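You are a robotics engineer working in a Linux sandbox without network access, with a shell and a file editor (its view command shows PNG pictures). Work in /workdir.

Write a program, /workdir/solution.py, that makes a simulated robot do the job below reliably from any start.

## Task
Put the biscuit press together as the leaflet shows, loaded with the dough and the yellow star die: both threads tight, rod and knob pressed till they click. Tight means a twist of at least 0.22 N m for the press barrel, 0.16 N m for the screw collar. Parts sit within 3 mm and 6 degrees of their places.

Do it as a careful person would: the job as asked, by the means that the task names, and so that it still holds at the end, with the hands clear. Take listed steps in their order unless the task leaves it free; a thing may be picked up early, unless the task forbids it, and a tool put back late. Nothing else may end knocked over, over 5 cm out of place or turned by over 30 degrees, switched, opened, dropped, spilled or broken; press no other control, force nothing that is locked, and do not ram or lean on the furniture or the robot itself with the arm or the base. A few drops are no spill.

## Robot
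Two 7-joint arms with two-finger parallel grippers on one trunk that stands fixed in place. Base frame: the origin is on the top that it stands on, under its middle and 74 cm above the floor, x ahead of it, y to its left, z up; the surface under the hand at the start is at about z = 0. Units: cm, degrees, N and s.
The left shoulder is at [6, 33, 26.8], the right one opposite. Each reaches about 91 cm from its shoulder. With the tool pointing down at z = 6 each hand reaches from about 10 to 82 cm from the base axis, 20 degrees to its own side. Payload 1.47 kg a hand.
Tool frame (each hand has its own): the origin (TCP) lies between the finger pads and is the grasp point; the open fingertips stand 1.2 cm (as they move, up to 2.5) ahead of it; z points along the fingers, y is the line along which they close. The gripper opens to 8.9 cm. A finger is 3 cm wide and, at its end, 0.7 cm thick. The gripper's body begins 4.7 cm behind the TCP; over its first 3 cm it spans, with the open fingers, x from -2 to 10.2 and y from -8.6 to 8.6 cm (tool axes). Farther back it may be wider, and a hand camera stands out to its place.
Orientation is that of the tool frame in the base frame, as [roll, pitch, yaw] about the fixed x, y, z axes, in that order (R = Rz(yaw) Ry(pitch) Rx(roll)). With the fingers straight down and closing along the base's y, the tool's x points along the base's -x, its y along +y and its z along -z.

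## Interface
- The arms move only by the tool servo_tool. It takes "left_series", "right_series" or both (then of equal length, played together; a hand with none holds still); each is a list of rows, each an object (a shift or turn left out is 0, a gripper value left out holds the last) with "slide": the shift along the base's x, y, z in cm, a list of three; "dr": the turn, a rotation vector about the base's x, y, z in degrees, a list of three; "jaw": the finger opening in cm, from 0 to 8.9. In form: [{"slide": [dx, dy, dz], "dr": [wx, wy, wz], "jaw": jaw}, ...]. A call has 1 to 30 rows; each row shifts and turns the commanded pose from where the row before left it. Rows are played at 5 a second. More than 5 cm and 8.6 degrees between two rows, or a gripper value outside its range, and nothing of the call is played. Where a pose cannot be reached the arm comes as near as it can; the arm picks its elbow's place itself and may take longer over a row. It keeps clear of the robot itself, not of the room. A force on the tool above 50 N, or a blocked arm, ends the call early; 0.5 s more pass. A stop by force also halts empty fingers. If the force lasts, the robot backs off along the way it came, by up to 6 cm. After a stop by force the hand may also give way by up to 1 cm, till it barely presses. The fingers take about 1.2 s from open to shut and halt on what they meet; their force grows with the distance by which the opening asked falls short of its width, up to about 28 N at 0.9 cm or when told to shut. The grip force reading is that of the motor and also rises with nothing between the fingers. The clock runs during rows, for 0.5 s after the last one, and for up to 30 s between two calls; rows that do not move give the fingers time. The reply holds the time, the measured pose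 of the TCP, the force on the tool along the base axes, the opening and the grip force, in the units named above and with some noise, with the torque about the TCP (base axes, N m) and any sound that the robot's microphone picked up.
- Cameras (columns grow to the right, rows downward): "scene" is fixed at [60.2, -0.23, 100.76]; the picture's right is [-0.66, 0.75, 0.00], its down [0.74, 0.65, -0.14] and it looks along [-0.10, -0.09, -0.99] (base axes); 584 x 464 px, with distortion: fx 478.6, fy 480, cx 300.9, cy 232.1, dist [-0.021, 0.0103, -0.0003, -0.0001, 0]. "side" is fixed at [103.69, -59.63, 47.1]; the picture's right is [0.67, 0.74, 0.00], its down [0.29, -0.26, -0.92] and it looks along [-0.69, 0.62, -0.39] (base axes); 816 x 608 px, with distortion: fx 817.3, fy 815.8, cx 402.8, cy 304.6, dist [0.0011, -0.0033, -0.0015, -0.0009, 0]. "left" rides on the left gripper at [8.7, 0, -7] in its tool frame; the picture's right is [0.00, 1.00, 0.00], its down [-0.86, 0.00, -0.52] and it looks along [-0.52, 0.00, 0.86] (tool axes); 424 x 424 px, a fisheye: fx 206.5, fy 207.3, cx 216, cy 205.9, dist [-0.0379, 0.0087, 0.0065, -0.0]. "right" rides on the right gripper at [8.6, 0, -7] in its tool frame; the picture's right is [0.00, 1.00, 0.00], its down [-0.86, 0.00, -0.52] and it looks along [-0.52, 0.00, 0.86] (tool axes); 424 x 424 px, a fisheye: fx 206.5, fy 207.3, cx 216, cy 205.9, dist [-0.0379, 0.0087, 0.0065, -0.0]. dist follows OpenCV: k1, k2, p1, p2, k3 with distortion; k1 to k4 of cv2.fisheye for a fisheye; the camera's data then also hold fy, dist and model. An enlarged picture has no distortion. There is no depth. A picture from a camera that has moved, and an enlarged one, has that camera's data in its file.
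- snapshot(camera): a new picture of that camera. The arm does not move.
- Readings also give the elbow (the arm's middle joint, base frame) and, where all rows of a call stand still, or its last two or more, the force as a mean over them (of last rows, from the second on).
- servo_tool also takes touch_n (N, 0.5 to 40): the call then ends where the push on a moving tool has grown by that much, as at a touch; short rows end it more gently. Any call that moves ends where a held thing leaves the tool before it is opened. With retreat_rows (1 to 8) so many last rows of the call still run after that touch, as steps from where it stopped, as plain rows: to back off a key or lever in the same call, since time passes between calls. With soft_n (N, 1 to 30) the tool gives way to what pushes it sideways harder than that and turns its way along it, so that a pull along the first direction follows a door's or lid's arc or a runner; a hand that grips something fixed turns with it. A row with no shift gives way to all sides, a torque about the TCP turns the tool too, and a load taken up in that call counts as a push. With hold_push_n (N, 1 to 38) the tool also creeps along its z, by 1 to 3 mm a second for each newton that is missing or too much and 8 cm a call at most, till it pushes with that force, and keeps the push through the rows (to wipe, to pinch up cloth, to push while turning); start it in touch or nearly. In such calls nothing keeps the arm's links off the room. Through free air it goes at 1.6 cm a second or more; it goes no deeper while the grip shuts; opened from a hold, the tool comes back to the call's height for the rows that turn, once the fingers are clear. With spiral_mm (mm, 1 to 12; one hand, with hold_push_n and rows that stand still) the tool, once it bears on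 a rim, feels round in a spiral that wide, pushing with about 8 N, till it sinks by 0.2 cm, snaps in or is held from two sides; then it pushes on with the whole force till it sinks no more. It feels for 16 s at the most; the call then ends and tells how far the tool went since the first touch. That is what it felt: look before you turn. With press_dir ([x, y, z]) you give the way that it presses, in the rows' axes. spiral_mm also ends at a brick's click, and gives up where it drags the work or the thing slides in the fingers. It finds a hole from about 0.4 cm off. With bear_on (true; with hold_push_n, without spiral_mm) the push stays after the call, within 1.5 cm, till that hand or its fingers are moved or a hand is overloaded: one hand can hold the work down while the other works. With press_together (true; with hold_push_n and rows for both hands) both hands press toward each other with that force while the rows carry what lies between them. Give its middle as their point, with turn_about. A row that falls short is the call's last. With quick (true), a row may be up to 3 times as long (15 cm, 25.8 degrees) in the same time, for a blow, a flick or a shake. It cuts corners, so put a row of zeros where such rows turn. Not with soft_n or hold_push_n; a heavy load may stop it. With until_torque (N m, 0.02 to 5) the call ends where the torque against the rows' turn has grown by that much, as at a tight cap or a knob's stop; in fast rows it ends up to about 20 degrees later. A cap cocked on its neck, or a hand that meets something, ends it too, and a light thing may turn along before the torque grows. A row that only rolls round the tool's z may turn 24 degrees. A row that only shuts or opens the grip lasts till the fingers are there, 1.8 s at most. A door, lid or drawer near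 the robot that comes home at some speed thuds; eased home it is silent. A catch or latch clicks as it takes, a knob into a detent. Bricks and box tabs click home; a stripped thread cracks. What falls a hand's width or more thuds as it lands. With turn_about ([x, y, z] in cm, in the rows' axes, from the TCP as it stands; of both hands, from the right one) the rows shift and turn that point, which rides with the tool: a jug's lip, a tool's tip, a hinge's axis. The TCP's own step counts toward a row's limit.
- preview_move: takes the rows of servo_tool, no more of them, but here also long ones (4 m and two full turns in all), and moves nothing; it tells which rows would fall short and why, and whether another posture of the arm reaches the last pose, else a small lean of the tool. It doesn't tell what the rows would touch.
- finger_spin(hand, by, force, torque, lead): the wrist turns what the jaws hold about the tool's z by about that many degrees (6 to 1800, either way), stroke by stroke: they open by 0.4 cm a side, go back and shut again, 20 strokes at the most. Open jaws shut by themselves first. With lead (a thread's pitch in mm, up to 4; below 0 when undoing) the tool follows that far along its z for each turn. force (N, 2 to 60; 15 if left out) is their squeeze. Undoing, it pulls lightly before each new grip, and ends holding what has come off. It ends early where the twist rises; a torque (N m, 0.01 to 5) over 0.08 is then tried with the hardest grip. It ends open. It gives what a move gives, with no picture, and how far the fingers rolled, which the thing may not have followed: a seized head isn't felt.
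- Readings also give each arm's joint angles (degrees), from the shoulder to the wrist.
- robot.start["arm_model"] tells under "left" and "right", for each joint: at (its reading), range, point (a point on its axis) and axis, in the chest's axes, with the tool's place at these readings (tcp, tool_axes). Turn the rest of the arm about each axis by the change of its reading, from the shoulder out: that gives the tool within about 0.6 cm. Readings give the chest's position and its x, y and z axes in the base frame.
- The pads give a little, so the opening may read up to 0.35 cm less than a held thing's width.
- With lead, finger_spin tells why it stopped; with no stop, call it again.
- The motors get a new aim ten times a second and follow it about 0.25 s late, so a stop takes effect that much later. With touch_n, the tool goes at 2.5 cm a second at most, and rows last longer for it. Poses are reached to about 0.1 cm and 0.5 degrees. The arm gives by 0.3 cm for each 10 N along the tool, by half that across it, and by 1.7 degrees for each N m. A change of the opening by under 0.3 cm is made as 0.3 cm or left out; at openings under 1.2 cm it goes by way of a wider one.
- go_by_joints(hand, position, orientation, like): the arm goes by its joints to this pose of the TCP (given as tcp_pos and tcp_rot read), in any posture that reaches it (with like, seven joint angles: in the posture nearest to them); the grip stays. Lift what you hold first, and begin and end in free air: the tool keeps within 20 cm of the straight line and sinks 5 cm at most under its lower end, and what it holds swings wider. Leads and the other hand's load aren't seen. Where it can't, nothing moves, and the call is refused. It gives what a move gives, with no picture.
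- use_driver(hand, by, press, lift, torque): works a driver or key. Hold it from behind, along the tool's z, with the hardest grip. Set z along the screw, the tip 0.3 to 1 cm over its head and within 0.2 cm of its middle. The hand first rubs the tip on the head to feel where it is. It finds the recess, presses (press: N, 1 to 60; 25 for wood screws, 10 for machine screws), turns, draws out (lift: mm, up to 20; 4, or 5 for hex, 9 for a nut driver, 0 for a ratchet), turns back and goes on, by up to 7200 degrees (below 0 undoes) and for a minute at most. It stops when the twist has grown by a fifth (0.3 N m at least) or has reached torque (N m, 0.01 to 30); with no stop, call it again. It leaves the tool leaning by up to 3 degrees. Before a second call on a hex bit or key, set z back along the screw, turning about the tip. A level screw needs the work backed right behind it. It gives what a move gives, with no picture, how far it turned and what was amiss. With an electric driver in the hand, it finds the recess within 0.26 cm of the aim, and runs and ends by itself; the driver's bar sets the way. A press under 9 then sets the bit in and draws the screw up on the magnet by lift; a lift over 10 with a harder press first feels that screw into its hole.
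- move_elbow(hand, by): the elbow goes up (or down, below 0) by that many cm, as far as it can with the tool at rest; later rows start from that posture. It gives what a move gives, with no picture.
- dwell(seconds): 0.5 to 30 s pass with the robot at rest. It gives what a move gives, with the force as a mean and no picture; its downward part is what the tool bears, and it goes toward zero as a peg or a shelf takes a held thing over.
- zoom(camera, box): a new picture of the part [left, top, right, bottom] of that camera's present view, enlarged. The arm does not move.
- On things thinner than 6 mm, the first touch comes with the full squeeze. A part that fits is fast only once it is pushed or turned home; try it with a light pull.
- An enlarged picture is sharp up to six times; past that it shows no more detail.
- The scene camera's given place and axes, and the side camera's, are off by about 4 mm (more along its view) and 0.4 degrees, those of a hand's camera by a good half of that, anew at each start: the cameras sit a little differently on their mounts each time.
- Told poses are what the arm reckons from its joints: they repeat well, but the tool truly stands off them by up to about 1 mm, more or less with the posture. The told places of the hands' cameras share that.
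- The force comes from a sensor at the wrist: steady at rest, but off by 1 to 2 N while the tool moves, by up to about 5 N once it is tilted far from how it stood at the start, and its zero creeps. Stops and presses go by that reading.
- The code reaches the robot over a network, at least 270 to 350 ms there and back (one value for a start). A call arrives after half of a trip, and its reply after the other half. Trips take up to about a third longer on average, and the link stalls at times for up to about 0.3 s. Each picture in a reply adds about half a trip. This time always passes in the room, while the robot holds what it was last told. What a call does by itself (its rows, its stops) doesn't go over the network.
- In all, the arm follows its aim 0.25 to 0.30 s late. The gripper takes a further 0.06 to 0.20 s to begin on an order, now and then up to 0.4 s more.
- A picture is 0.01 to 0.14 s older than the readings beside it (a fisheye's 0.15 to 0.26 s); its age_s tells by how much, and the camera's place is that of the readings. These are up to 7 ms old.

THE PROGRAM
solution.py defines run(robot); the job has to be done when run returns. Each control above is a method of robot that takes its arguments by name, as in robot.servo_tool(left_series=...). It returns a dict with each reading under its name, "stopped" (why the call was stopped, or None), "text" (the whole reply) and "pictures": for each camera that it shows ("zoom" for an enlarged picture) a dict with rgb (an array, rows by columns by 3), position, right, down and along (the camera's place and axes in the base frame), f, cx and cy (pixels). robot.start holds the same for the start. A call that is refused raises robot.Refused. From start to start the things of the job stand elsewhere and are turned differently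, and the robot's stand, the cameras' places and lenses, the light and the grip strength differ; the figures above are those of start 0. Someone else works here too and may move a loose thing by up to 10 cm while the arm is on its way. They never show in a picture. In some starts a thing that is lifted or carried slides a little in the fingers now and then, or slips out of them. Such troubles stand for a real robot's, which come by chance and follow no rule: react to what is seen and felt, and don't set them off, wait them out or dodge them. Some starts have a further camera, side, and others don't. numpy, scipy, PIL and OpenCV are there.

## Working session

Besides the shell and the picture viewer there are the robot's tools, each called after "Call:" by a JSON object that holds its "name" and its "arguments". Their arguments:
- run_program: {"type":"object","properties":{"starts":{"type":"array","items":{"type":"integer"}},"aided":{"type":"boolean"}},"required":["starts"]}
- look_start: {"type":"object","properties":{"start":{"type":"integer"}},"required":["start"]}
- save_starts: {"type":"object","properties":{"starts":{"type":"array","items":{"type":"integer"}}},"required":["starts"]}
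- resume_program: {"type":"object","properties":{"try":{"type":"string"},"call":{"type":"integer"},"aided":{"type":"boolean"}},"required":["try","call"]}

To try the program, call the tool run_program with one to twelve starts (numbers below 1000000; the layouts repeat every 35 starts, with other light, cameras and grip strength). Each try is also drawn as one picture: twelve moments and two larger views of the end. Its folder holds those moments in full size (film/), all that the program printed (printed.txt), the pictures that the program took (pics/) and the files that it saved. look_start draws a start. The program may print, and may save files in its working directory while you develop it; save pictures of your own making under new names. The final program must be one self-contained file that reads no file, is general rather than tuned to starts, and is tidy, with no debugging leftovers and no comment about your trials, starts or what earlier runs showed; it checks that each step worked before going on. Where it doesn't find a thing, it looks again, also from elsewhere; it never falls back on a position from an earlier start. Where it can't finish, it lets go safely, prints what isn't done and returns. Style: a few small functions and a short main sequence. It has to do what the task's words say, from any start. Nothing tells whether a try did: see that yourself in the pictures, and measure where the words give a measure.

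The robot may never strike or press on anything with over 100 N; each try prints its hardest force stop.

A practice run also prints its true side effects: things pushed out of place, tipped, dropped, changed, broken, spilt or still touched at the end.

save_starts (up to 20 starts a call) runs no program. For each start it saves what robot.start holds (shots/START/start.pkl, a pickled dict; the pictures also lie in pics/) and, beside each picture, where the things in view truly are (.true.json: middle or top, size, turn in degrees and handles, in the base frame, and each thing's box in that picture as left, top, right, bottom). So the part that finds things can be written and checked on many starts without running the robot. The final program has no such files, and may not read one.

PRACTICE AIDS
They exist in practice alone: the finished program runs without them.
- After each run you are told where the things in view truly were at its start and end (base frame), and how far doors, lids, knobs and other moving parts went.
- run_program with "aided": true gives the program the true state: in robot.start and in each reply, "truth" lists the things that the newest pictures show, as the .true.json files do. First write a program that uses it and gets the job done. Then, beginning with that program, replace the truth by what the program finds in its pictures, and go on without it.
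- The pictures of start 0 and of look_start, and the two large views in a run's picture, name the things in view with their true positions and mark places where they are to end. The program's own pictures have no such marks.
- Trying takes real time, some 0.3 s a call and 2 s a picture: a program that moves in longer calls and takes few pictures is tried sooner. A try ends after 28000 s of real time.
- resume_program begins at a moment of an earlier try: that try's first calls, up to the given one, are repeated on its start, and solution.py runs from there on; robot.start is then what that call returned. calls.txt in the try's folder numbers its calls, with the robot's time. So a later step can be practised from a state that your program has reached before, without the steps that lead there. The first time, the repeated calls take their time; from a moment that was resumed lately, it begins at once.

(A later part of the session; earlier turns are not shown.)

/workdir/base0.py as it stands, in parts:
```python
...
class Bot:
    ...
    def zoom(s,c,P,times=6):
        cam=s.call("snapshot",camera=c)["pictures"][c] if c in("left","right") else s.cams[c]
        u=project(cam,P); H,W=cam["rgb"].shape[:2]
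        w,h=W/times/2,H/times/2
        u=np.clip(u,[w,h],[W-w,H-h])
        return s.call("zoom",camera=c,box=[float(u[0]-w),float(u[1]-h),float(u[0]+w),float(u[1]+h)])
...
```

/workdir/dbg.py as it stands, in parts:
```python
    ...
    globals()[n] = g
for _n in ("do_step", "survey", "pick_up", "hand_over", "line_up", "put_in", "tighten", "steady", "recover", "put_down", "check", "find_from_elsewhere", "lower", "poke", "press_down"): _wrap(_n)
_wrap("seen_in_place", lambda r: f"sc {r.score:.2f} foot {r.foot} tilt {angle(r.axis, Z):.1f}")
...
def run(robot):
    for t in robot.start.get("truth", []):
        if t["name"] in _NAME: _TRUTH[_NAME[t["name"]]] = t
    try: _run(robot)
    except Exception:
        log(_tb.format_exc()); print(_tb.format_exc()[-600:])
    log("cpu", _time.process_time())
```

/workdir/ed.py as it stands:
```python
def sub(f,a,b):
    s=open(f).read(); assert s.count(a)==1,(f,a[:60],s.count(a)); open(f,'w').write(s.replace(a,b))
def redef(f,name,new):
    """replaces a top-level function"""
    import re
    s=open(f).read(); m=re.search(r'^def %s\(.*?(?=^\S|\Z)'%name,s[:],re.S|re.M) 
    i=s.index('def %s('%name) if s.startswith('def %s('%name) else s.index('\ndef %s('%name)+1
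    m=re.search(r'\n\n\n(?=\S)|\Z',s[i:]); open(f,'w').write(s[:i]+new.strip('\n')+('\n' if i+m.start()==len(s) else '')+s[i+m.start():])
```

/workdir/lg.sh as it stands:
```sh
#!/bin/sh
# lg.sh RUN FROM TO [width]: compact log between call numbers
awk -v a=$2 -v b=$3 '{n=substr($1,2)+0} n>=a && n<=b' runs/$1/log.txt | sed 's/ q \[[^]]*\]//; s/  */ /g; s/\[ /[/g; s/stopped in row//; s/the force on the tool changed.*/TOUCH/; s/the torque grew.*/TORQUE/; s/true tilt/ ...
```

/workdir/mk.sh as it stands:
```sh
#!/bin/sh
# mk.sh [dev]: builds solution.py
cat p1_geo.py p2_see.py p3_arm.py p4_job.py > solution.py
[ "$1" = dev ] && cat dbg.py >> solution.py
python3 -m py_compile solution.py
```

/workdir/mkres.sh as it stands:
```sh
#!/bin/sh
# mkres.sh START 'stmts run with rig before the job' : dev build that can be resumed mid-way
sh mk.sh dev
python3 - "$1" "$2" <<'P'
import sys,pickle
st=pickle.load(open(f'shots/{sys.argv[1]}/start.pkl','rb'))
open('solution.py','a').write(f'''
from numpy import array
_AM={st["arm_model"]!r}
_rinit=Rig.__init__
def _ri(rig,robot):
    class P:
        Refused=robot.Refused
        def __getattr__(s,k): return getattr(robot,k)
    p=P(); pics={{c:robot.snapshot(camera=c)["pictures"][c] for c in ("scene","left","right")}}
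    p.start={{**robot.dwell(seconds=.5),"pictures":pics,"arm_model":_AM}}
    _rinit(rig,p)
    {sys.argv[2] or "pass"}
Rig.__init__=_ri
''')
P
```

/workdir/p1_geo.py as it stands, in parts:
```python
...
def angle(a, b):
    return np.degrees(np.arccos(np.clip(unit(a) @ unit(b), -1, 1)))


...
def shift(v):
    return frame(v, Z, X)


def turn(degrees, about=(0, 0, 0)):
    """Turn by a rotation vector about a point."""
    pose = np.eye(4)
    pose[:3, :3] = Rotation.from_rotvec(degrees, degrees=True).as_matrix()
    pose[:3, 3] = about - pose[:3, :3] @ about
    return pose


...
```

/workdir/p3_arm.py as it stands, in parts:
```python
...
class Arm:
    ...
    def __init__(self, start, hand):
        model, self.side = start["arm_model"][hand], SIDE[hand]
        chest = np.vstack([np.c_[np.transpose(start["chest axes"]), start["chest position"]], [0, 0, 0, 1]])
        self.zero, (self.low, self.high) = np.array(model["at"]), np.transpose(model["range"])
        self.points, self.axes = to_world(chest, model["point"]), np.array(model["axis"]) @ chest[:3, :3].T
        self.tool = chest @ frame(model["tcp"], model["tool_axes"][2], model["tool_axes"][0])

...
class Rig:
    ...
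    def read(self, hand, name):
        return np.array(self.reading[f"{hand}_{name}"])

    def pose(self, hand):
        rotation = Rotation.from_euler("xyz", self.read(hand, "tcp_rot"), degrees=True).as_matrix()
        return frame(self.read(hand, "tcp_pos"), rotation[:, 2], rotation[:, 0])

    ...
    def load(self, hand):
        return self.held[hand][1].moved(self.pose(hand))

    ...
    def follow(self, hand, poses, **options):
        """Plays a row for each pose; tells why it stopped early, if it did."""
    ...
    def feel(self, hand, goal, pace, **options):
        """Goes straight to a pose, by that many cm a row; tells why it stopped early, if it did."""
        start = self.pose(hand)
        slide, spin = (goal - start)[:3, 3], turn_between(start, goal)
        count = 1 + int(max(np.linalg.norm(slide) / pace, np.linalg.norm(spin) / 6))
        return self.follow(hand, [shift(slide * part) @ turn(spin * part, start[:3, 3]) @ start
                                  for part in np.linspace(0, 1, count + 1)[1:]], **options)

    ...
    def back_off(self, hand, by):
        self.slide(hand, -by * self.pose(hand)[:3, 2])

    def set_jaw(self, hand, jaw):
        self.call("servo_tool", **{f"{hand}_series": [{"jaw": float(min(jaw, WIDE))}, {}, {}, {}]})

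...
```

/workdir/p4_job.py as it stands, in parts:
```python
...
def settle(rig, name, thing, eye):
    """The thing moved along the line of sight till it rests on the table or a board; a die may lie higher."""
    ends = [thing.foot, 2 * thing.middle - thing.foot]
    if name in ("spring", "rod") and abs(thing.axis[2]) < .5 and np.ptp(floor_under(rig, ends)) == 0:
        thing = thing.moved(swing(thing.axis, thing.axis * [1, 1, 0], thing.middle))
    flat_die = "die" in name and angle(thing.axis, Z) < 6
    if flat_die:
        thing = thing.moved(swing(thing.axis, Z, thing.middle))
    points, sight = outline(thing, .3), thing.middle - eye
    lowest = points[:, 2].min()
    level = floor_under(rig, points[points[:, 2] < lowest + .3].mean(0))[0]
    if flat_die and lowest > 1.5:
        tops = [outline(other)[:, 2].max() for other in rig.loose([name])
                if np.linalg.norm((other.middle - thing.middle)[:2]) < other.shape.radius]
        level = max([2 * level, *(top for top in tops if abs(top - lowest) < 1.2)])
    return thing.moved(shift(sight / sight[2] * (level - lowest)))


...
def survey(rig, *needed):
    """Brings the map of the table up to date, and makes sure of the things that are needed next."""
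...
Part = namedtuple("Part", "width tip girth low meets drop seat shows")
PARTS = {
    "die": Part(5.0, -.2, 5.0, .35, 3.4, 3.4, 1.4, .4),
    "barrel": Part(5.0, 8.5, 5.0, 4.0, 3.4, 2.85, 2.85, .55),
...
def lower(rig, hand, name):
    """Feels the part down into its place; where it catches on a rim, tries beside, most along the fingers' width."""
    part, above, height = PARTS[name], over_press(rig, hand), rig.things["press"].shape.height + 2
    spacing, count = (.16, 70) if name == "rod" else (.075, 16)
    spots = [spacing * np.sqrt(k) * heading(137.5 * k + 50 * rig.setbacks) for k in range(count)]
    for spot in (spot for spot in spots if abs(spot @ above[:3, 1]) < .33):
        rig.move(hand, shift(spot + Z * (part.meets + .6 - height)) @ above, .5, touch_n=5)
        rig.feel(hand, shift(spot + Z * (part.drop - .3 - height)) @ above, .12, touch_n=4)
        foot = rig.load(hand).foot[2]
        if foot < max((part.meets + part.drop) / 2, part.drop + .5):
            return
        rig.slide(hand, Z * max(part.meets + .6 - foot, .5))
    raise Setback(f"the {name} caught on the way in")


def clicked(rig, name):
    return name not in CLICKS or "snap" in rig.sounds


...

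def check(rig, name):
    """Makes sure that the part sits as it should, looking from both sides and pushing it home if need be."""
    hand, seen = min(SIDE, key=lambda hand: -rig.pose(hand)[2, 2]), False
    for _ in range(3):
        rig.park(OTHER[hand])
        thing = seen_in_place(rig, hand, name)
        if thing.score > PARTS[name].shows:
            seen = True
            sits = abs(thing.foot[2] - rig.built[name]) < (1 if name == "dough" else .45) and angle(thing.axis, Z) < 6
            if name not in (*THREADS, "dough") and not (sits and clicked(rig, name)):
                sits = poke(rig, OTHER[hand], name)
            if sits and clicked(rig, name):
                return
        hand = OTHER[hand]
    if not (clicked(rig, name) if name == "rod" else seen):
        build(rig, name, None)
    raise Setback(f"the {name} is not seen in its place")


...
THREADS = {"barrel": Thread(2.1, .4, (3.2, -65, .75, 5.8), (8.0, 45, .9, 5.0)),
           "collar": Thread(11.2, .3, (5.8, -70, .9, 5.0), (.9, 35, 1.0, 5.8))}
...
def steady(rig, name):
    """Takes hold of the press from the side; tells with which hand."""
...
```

```bash
cd /workdir && cat > exp5.py <<'E'
import numpy as np
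def run(robot):
    def T():
        t = {t['name']: t for t in robot.zoom(camera='right', box=[60, 100, 370, 410]).get('truth', [])}
        d, g = t['star die'], t['press foot ring']
        print('   ', d['centre'], d.get('tilt'), d['yaw'], g['centre'], g.get('tilt'))
        return d, g
    def go(d, n, **k):
        return robot.servo_tool(right_series=[{'slide': list(np.array(d, float) / n)}] * n, **k)
    robot.servo_tool(right_series=[{'jaw': 6.2}, {}, {}, {}])
    t = {t['name']: t for t in robot.snapshot(camera='scene').get('truth', [])}
    d, g = t['star die'], t['press foot ring']
    c = np.array(g['centre']); hi = np.array(d['centre'])[:2] - c[:2]; hi /= np.linalg.norm(hi) + 1e-9
    az = np.degrees(np.arctan2(hi[1], hi[0])) + DAZ; az = (az + 90) % 180 - 90
    p = np.r_[c[:2] + OFF * hi, 9.0]
    r = robot.go_by_joints(hand='right', position=list(p + [0, 0, 5]), orientation=[180, 0, az])
    r = go(p - r['right_tcp_pos'], 4)
    r = go([0, 0, ZT - r['right_tcp_pos'][2]], 15, touch_n=4); print(r['right_tcp_pos'], r['stopped']); T()
    r = robot.servo_tool(right_series=[{'jaw': 0}, {}, {}, {}]); print(r['right_opening'], r['right_grip_force'], r['right_ft_force']); T()
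    for _ in range(3):
        r = go([0, 0, 1], 3); print(r['right_opening'], r['right_grip_force'], r['stopped']); T()
E
(echo "OFF,DAZ,ZT=1.0,0,5.85"; cat exp5.py) > solution.py
```

```text
(no output)
```

Call:
{"name": "resume_program", "arguments": {"try": "040_start13", "call": 41, "aided": true}}

```text
start 13: the program ran to its end; ended at 89 s after 14 calls; force stops 0; side effects: none; picture: runs/042_start13/film.png
truly, at the start (base frame, cm): press foot ring middle [48.1, 1.1, 1.7], turned 76.0 degrees; star die middle [49.5, -21.5, 2.4], turned 96.0 degrees; chilled dough log middle [39.2, -21.9, 4.1], turned 146.0 degrees; piston middle [56.6, 17.6, 2.8], turned 36.0 degrees; long spring middle [32.8, 28.9, 2.8], turned 128.0 degrees; press barrel middle [41.7, -31.4, 3.5], turned 62.0 degrees; plunger rod middle [38.5, 25.8, 6.3], turned 93.0 degrees; screw collar middle [47.1, 14.5, 2.3], turned -132.0 degrees; palm knob middle [60.0, 27.0, 1.6], turned 51.0 degrees; flower die middle [52.9, -15.2, 2.4], turned 96.0 degrees; heart die middle [54.0, -27.1, 2.4], turned 96.0 degrees; die board middle [45.0, -22.0, 1.0], turned 96.0 degrees; plunger board middle [46.7, 21.2, 1.7], turned 93.0 degrees; biscuit press leaflet middle [20.1, -1.0, 13.3], turned 89.0 degrees
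truly, at the end (base frame, cm): press foot ring middle [48.5, 1.3, 1.7], turned 75.0 degrees; star die middle [48.3, 1.1, 2.6], turned 9.0 degrees; chilled dough log middle [39.2, -21.9, 4.1], turned 146.0 degrees; piston middle [56.6, 17.6, 2.8], turned 36.0 degrees; long spring middle [32.8, 28.9, 2.8], turned 128.0 degrees; press barrel middle [41.9, -31.0, 3.5], turned 61.0 degrees; plunger rod middle [38.5, 25.8, 6.3], turned 93.0 degrees; screw collar middle [47.1, 14.5, 2.3], turned -132.0 degrees; palm knob middle [60.0, 27.0, 1.6], turned 51.0 degrees; flower die middle [52.9, -15.2, 2.4], turned 96.0 degrees; plunger board middle [46.7, 21.2, 1.7], turned 93.0 degrees; die board middle [45.0, -22.0, 1.0], turned 96.0 degrees; biscuit press leaflet middle [20.1, -1.0, 13.3], turned 89.0 degrees; heart die middle [54.0, -27.1, 2.4], turned 96.0 degrees
[47.36, 0.33, 5.78] None
    [47.8, 0.9, 2.6] 148 4.0 [48.0, 1.1, 1.7] 0
0.0 22.7 [-0.4, -0.2, 1.5]
    [48.3, 1.1, 2.6] 154 9.0 [48.5, 1.3, 1.7] 0
0.0 21.9 None
    [48.3, 1.1, 2.6] 154 9.0 [48.5, 1.3, 1.7] 0
0.0 22.8 None
    [48.3, 1.1, 2.6] 154 9.0 [48.5, 1.3, 1.7] 0
0.0 22.5 None
    [48.3, 1.1, 2.6] 154 9.0 [48.5, 1.3, 1.7] 0
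```

```bash
cd /workdir && cat > /tmp/c.py <<'E'
from ed import *
import pickle, numpy as np
st=pickle.load(open('shots/13/start.pkl','rb'))
for h in ('left','right'):
    m=st['arm_model'][h]; print(h, m['axis'][6], m['tool_axes'][2], m['range'][6])
sub('p4_job.py','''    flat_die = "die" in name and angle(thing.axis, Z) < 6
''','''    flat_die = "die" in name and angle(thing.axis, Z) < 9
''')
sub('p4_job.py','''    if flat_die and lowest > 1.5:
''','''    on_peg = any(np.linalg.norm((peg.foot - thing.middle)[:2]) < 1.8 for peg in rig.fixtures[5:])
    if flat_die and lowest > (.9 if on_peg else 1.5):
''')
sub('p4_job.py','''"die": Part(5.0, -.2, 5.0, .35, 3.4, 3.4, 1.4, .4),''','''"die": Part(5.0, -.2, 5.0, .35, 4.4, 3.4, 1.4, .4),''')
sub('p4_job.py','''        if foot < max((part.meets + part.drop) / 2, part.drop + .5):
            return
''','''        if name == "die" or foot < max((part.meets + part.drop) / 2, part.drop + .5):
            return                              # the die is dropped in from where the fingers meet the rim
''')
sub('p4_job.py','''def check(rig, name):''','''def tip_out(rig):
    """Tips the ring, a little to one side, till a die that is wedged in it falls out; stands it up again."""
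    hand = steady(rig, "barrel")
    start, way = rig.pose(hand), -np.sign(rig.read(hand, "joint angles")[6])
    raised = shift(4.5 * Z) @ start
    poses = [shift(way * min(roll, 70) / 10 * start[:3, 1]) @ raised @ turn(way * roll * Z) for roll in range(0, 141, 5)]
    rig.feel(hand, raised, .5)
    rig.follow(hand, poses, touch_n=8)
    rig.feel(hand, raised, 1.0)
    rig.feel(hand, start, .2, touch_n=4)
    rig.set_jaw(hand, WIDE)
    rig.back_off(hand, 9)


def check(rig, name):''')
sub('p4_job.py','''    if not (clicked(rig, name) if name == "rod" else seen):
''','''    if name == "die" and seen:
        survey(rig, "press")
        tip_out(rig)
    elif not (clicked(rig, name) if name == "rod" else seen):
''')
E
python3 - < /tmp/c.py; sed -i 's/"lower", "poke"/"lower", "tip_out", "poke"/' dbg.py
```

```text
left [-0.0018, 0.0029, 1.0] [0.0018, -0.0029, -1.0] [-175.0, 175.0]
right [0.0008, 0.0001, -1.0] [0.0008, 0.0001, -1.0] [-175.0, 175.0]
```

```bash
cd /workdir && cat > /tmp/c.py <<'E'
from ed import *
sub('p4_job.py','''    start, way = rig.pose(hand), -np.sign(rig.read(hand, "joint angles")[6])
    raised = shift(4.5 * Z) @ start
    poses = [shift(way * min(roll, 70) / 10 * start[:3, 1]) @ raised @ turn(way * roll * Z) for roll in range(0, 141, 5)]
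    rig.feel(hand, raised, .5)
    rig.follow(hand, poses, touch_n=8)
''','''    start, way = rig.pose(hand), np.copysign(1, SIDE[hand] * rig.read(hand, "joint angles")[6])
    raised = shift(4.5 * Z) @ start
    rig.feel(hand, raised, .5)
    rig.follow(hand, [raised @ shift(way * min(roll / 10, 7) * Y) @ turn(way * roll * Z) for roll in range(0, 141, 5)],
               touch_n=8)
''')
E
python3 - < /tmp/c.py; sh mkres.sh 13 'survey(rig,"press"); build(rig,"die",1.4); persist(rig,"die"); raise Setback("end of test")'; tail -5 solution.py
```

```text
    p=P(); pics={c:robot.snapshot(camera=c)["pictures"][c] for c in ("scene","left","right")}
    p.start={**robot.dwell(seconds=.5),"pictures":pics,"arm_model":_AM}
    _rinit(rig,p)
    survey(rig,"press"); build(rig,"die",1.4); persist(rig,"die"); raise Setback("end of test")
Rig.__init__=_ri
```

Call:
{"name": "resume_program", "arguments": {"try": "040_start13", "call": 41, "aided": true}}

```text
start 13: the program ran to its end; ended at 162 s after 55 calls; force stops 0; side effects: none; picture: runs/043_start13/film.png
truly, at the start (base frame, cm): press foot ring middle [48.1, 1.1, 1.7], turned 76.0 degrees; star die middle [49.5, -21.5, 2.4], turned 96.0 degrees; chilled dough log middle [39.2, -21.9, 4.1], turned 146.0 degrees; piston middle [56.6, 17.6, 2.8], turned 36.0 degrees; long spring middle [32.8, 28.9, 2.8], turned 128.0 degrees; press barrel middle [41.7, -31.4, 3.5], turned 62.0 degrees; plunger rod middle [38.5, 25.8, 6.3], turned 93.0 degrees; screw collar middle [47.1, 14.5, 2.3], turned -132.0 degrees; palm knob middle [60.0, 27.0, 1.6], turned 51.0 degrees; flower die middle [52.9, -15.2, 2.4], turned 96.0 degrees; heart die middle [54.0, -27.1, 2.4], turned 96.0 degrees; die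 board middle [45.0, -22.0, 1.0], turned 96.0 degrees; plunger board middle [46.7, 21.2, 1.7], turned 93.0 degrees; biscuit press leaflet middle [20.1, -1.0, 13.3], turned 89.0 degrees
truly, at the end (base frame, cm): press foot ring middle [47.9, 1.0, 1.7], turned 76.0 degrees; star die middle [47.7, 0.8, 2.6], turned 3.0 degrees; chilled dough log middle [39.2, -21.9, 4.1], turned 146.0 degrees; piston middle [56.6, 17.6, 2.8], turned 36.0 degrees; long spring middle [32.8, 28.9, 2.8], turned 128.0 degrees; press barrel middle [41.9, -31.0, 3.5], turned 61.0 degrees; plunger rod middle [38.5, 25.8, 6.3], turned 93.0 degrees; screw collar middle [47.1, 14.5, 2.3], turned -132.0 degrees; palm knob middle [60.0, 27.0, 1.6], turned 51.0 degrees; die board middle [45.0, -22.0, 1.0], turned 96.0 degrees; heart die middle [54.0, -27.1, 2.4], turned 96.0 degrees; plunger board middle [46.7, 21.2, 1.7], turned 93.0 degrees; flower die middle [52.9, -15.2, 2.4], turned 96.0 degrees
      ~^^^^^^^^^
  File "solution.py", line 1324, in tip_out
    hand = steady(rig, "barrel")
  File "solution.py", line 1627, in g
    try: r = f(*a, **k)
             ~^^^^^^^^^
  File "solution.py", line 1377, in steady
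    gaps = [clearance(to_world(turning_pose(rig, name, a), gripper_points(WIDE)), things) for a in azimuths]
                               ~~~~~~~~~~~~^^^^^^^^^^^^^^
  File "solution.py", line 1370, in turning_pose
    return grip_pose(rig.things["press"], rig.built[name] + height, azimuth, *rest)
                                          ~~~~~~~~~^^^^^^
KeyError: 'barrel'
```

```bash
cd /workdir && cat > /tmp/c.py <<'E'
from ed import *
sub('p4_job.py','''rig.built[name] + height, azimuth, *rest)''','''rig.built.get(name, 0) + height, azimuth, *rest)''')
E
python3 - < /tmp/c.py; sh mkres.sh 13 'survey(rig,"press"); build(rig,"die",1.4); persist(rig,"die"); raise Setback("end of test")'
```

```text
(no output)
```

Call:
{"name": "resume_program", "arguments": {"try": "040_start13", "call": 41, "aided": true}}

```text
start 13: the program ran to its end; ended at 587 s after 253 calls; force stops 0; side effects: none; picture: runs/044_start13/film.png
truly, at the start (base frame, cm): press foot ring middle [48.1, 1.1, 1.7], turned 76.0 degrees; star die middle [49.5, -21.5, 2.4], turned 96.0 degrees; chilled dough log middle [39.2, -21.9, 4.1], turned 146.0 degrees; piston middle [56.6, 17.6, 2.8], turned 36.0 degrees; long spring middle [32.8, 28.9, 2.8], turned 128.0 degrees; press barrel middle [41.7, -31.4, 3.5], turned 62.0 degrees; plunger rod middle [38.5, 25.8, 6.3], turned 93.0 degrees; screw collar middle [47.1, 14.5, 2.3], turned -132.0 degrees; palm knob middle [60.0, 27.0, 1.6], turned 51.0 degrees; flower die middle [52.9, -15.2, 2.4], turned 96.0 degrees; heart die middle [54.0, -27.1, 2.4], turned 96.0 degrees; die board middle [45.0, -22.0, 1.0], turned 96.0 degrees; plunger board middle [46.7, 21.2, 1.7], turned 93.0 degrees; biscuit press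 leaflet middle [20.1, -1.0, 13.3], turned 89.0 degrees
truly, at the end (base frame, cm): 
Setback: the die is not seen in its place.
Setback: the die is not seen in its place.
Setback: the die is not seen in its place.
Setback: the die is not seen in its place.
Traceback (most recent call last):
  File "solution.py", line 1643, in run
    try: _run(robot)
         ~~~~^^^^^^^
  File "solution.py", line 1540, in run
    rig, left = Rig(robot), list(PARTS)
                ~~~^^^^^^^
  File "solution.py", line 1658, in _ri
    survey(rig,"press"); build(rig,"die",1.4); persist(rig,"die"); raise Setback("end of test")
                                                                   ^^^^^^^^^^^^^^^^^^^^^^^^^^^^
<run_path>.Setback: end of test
```

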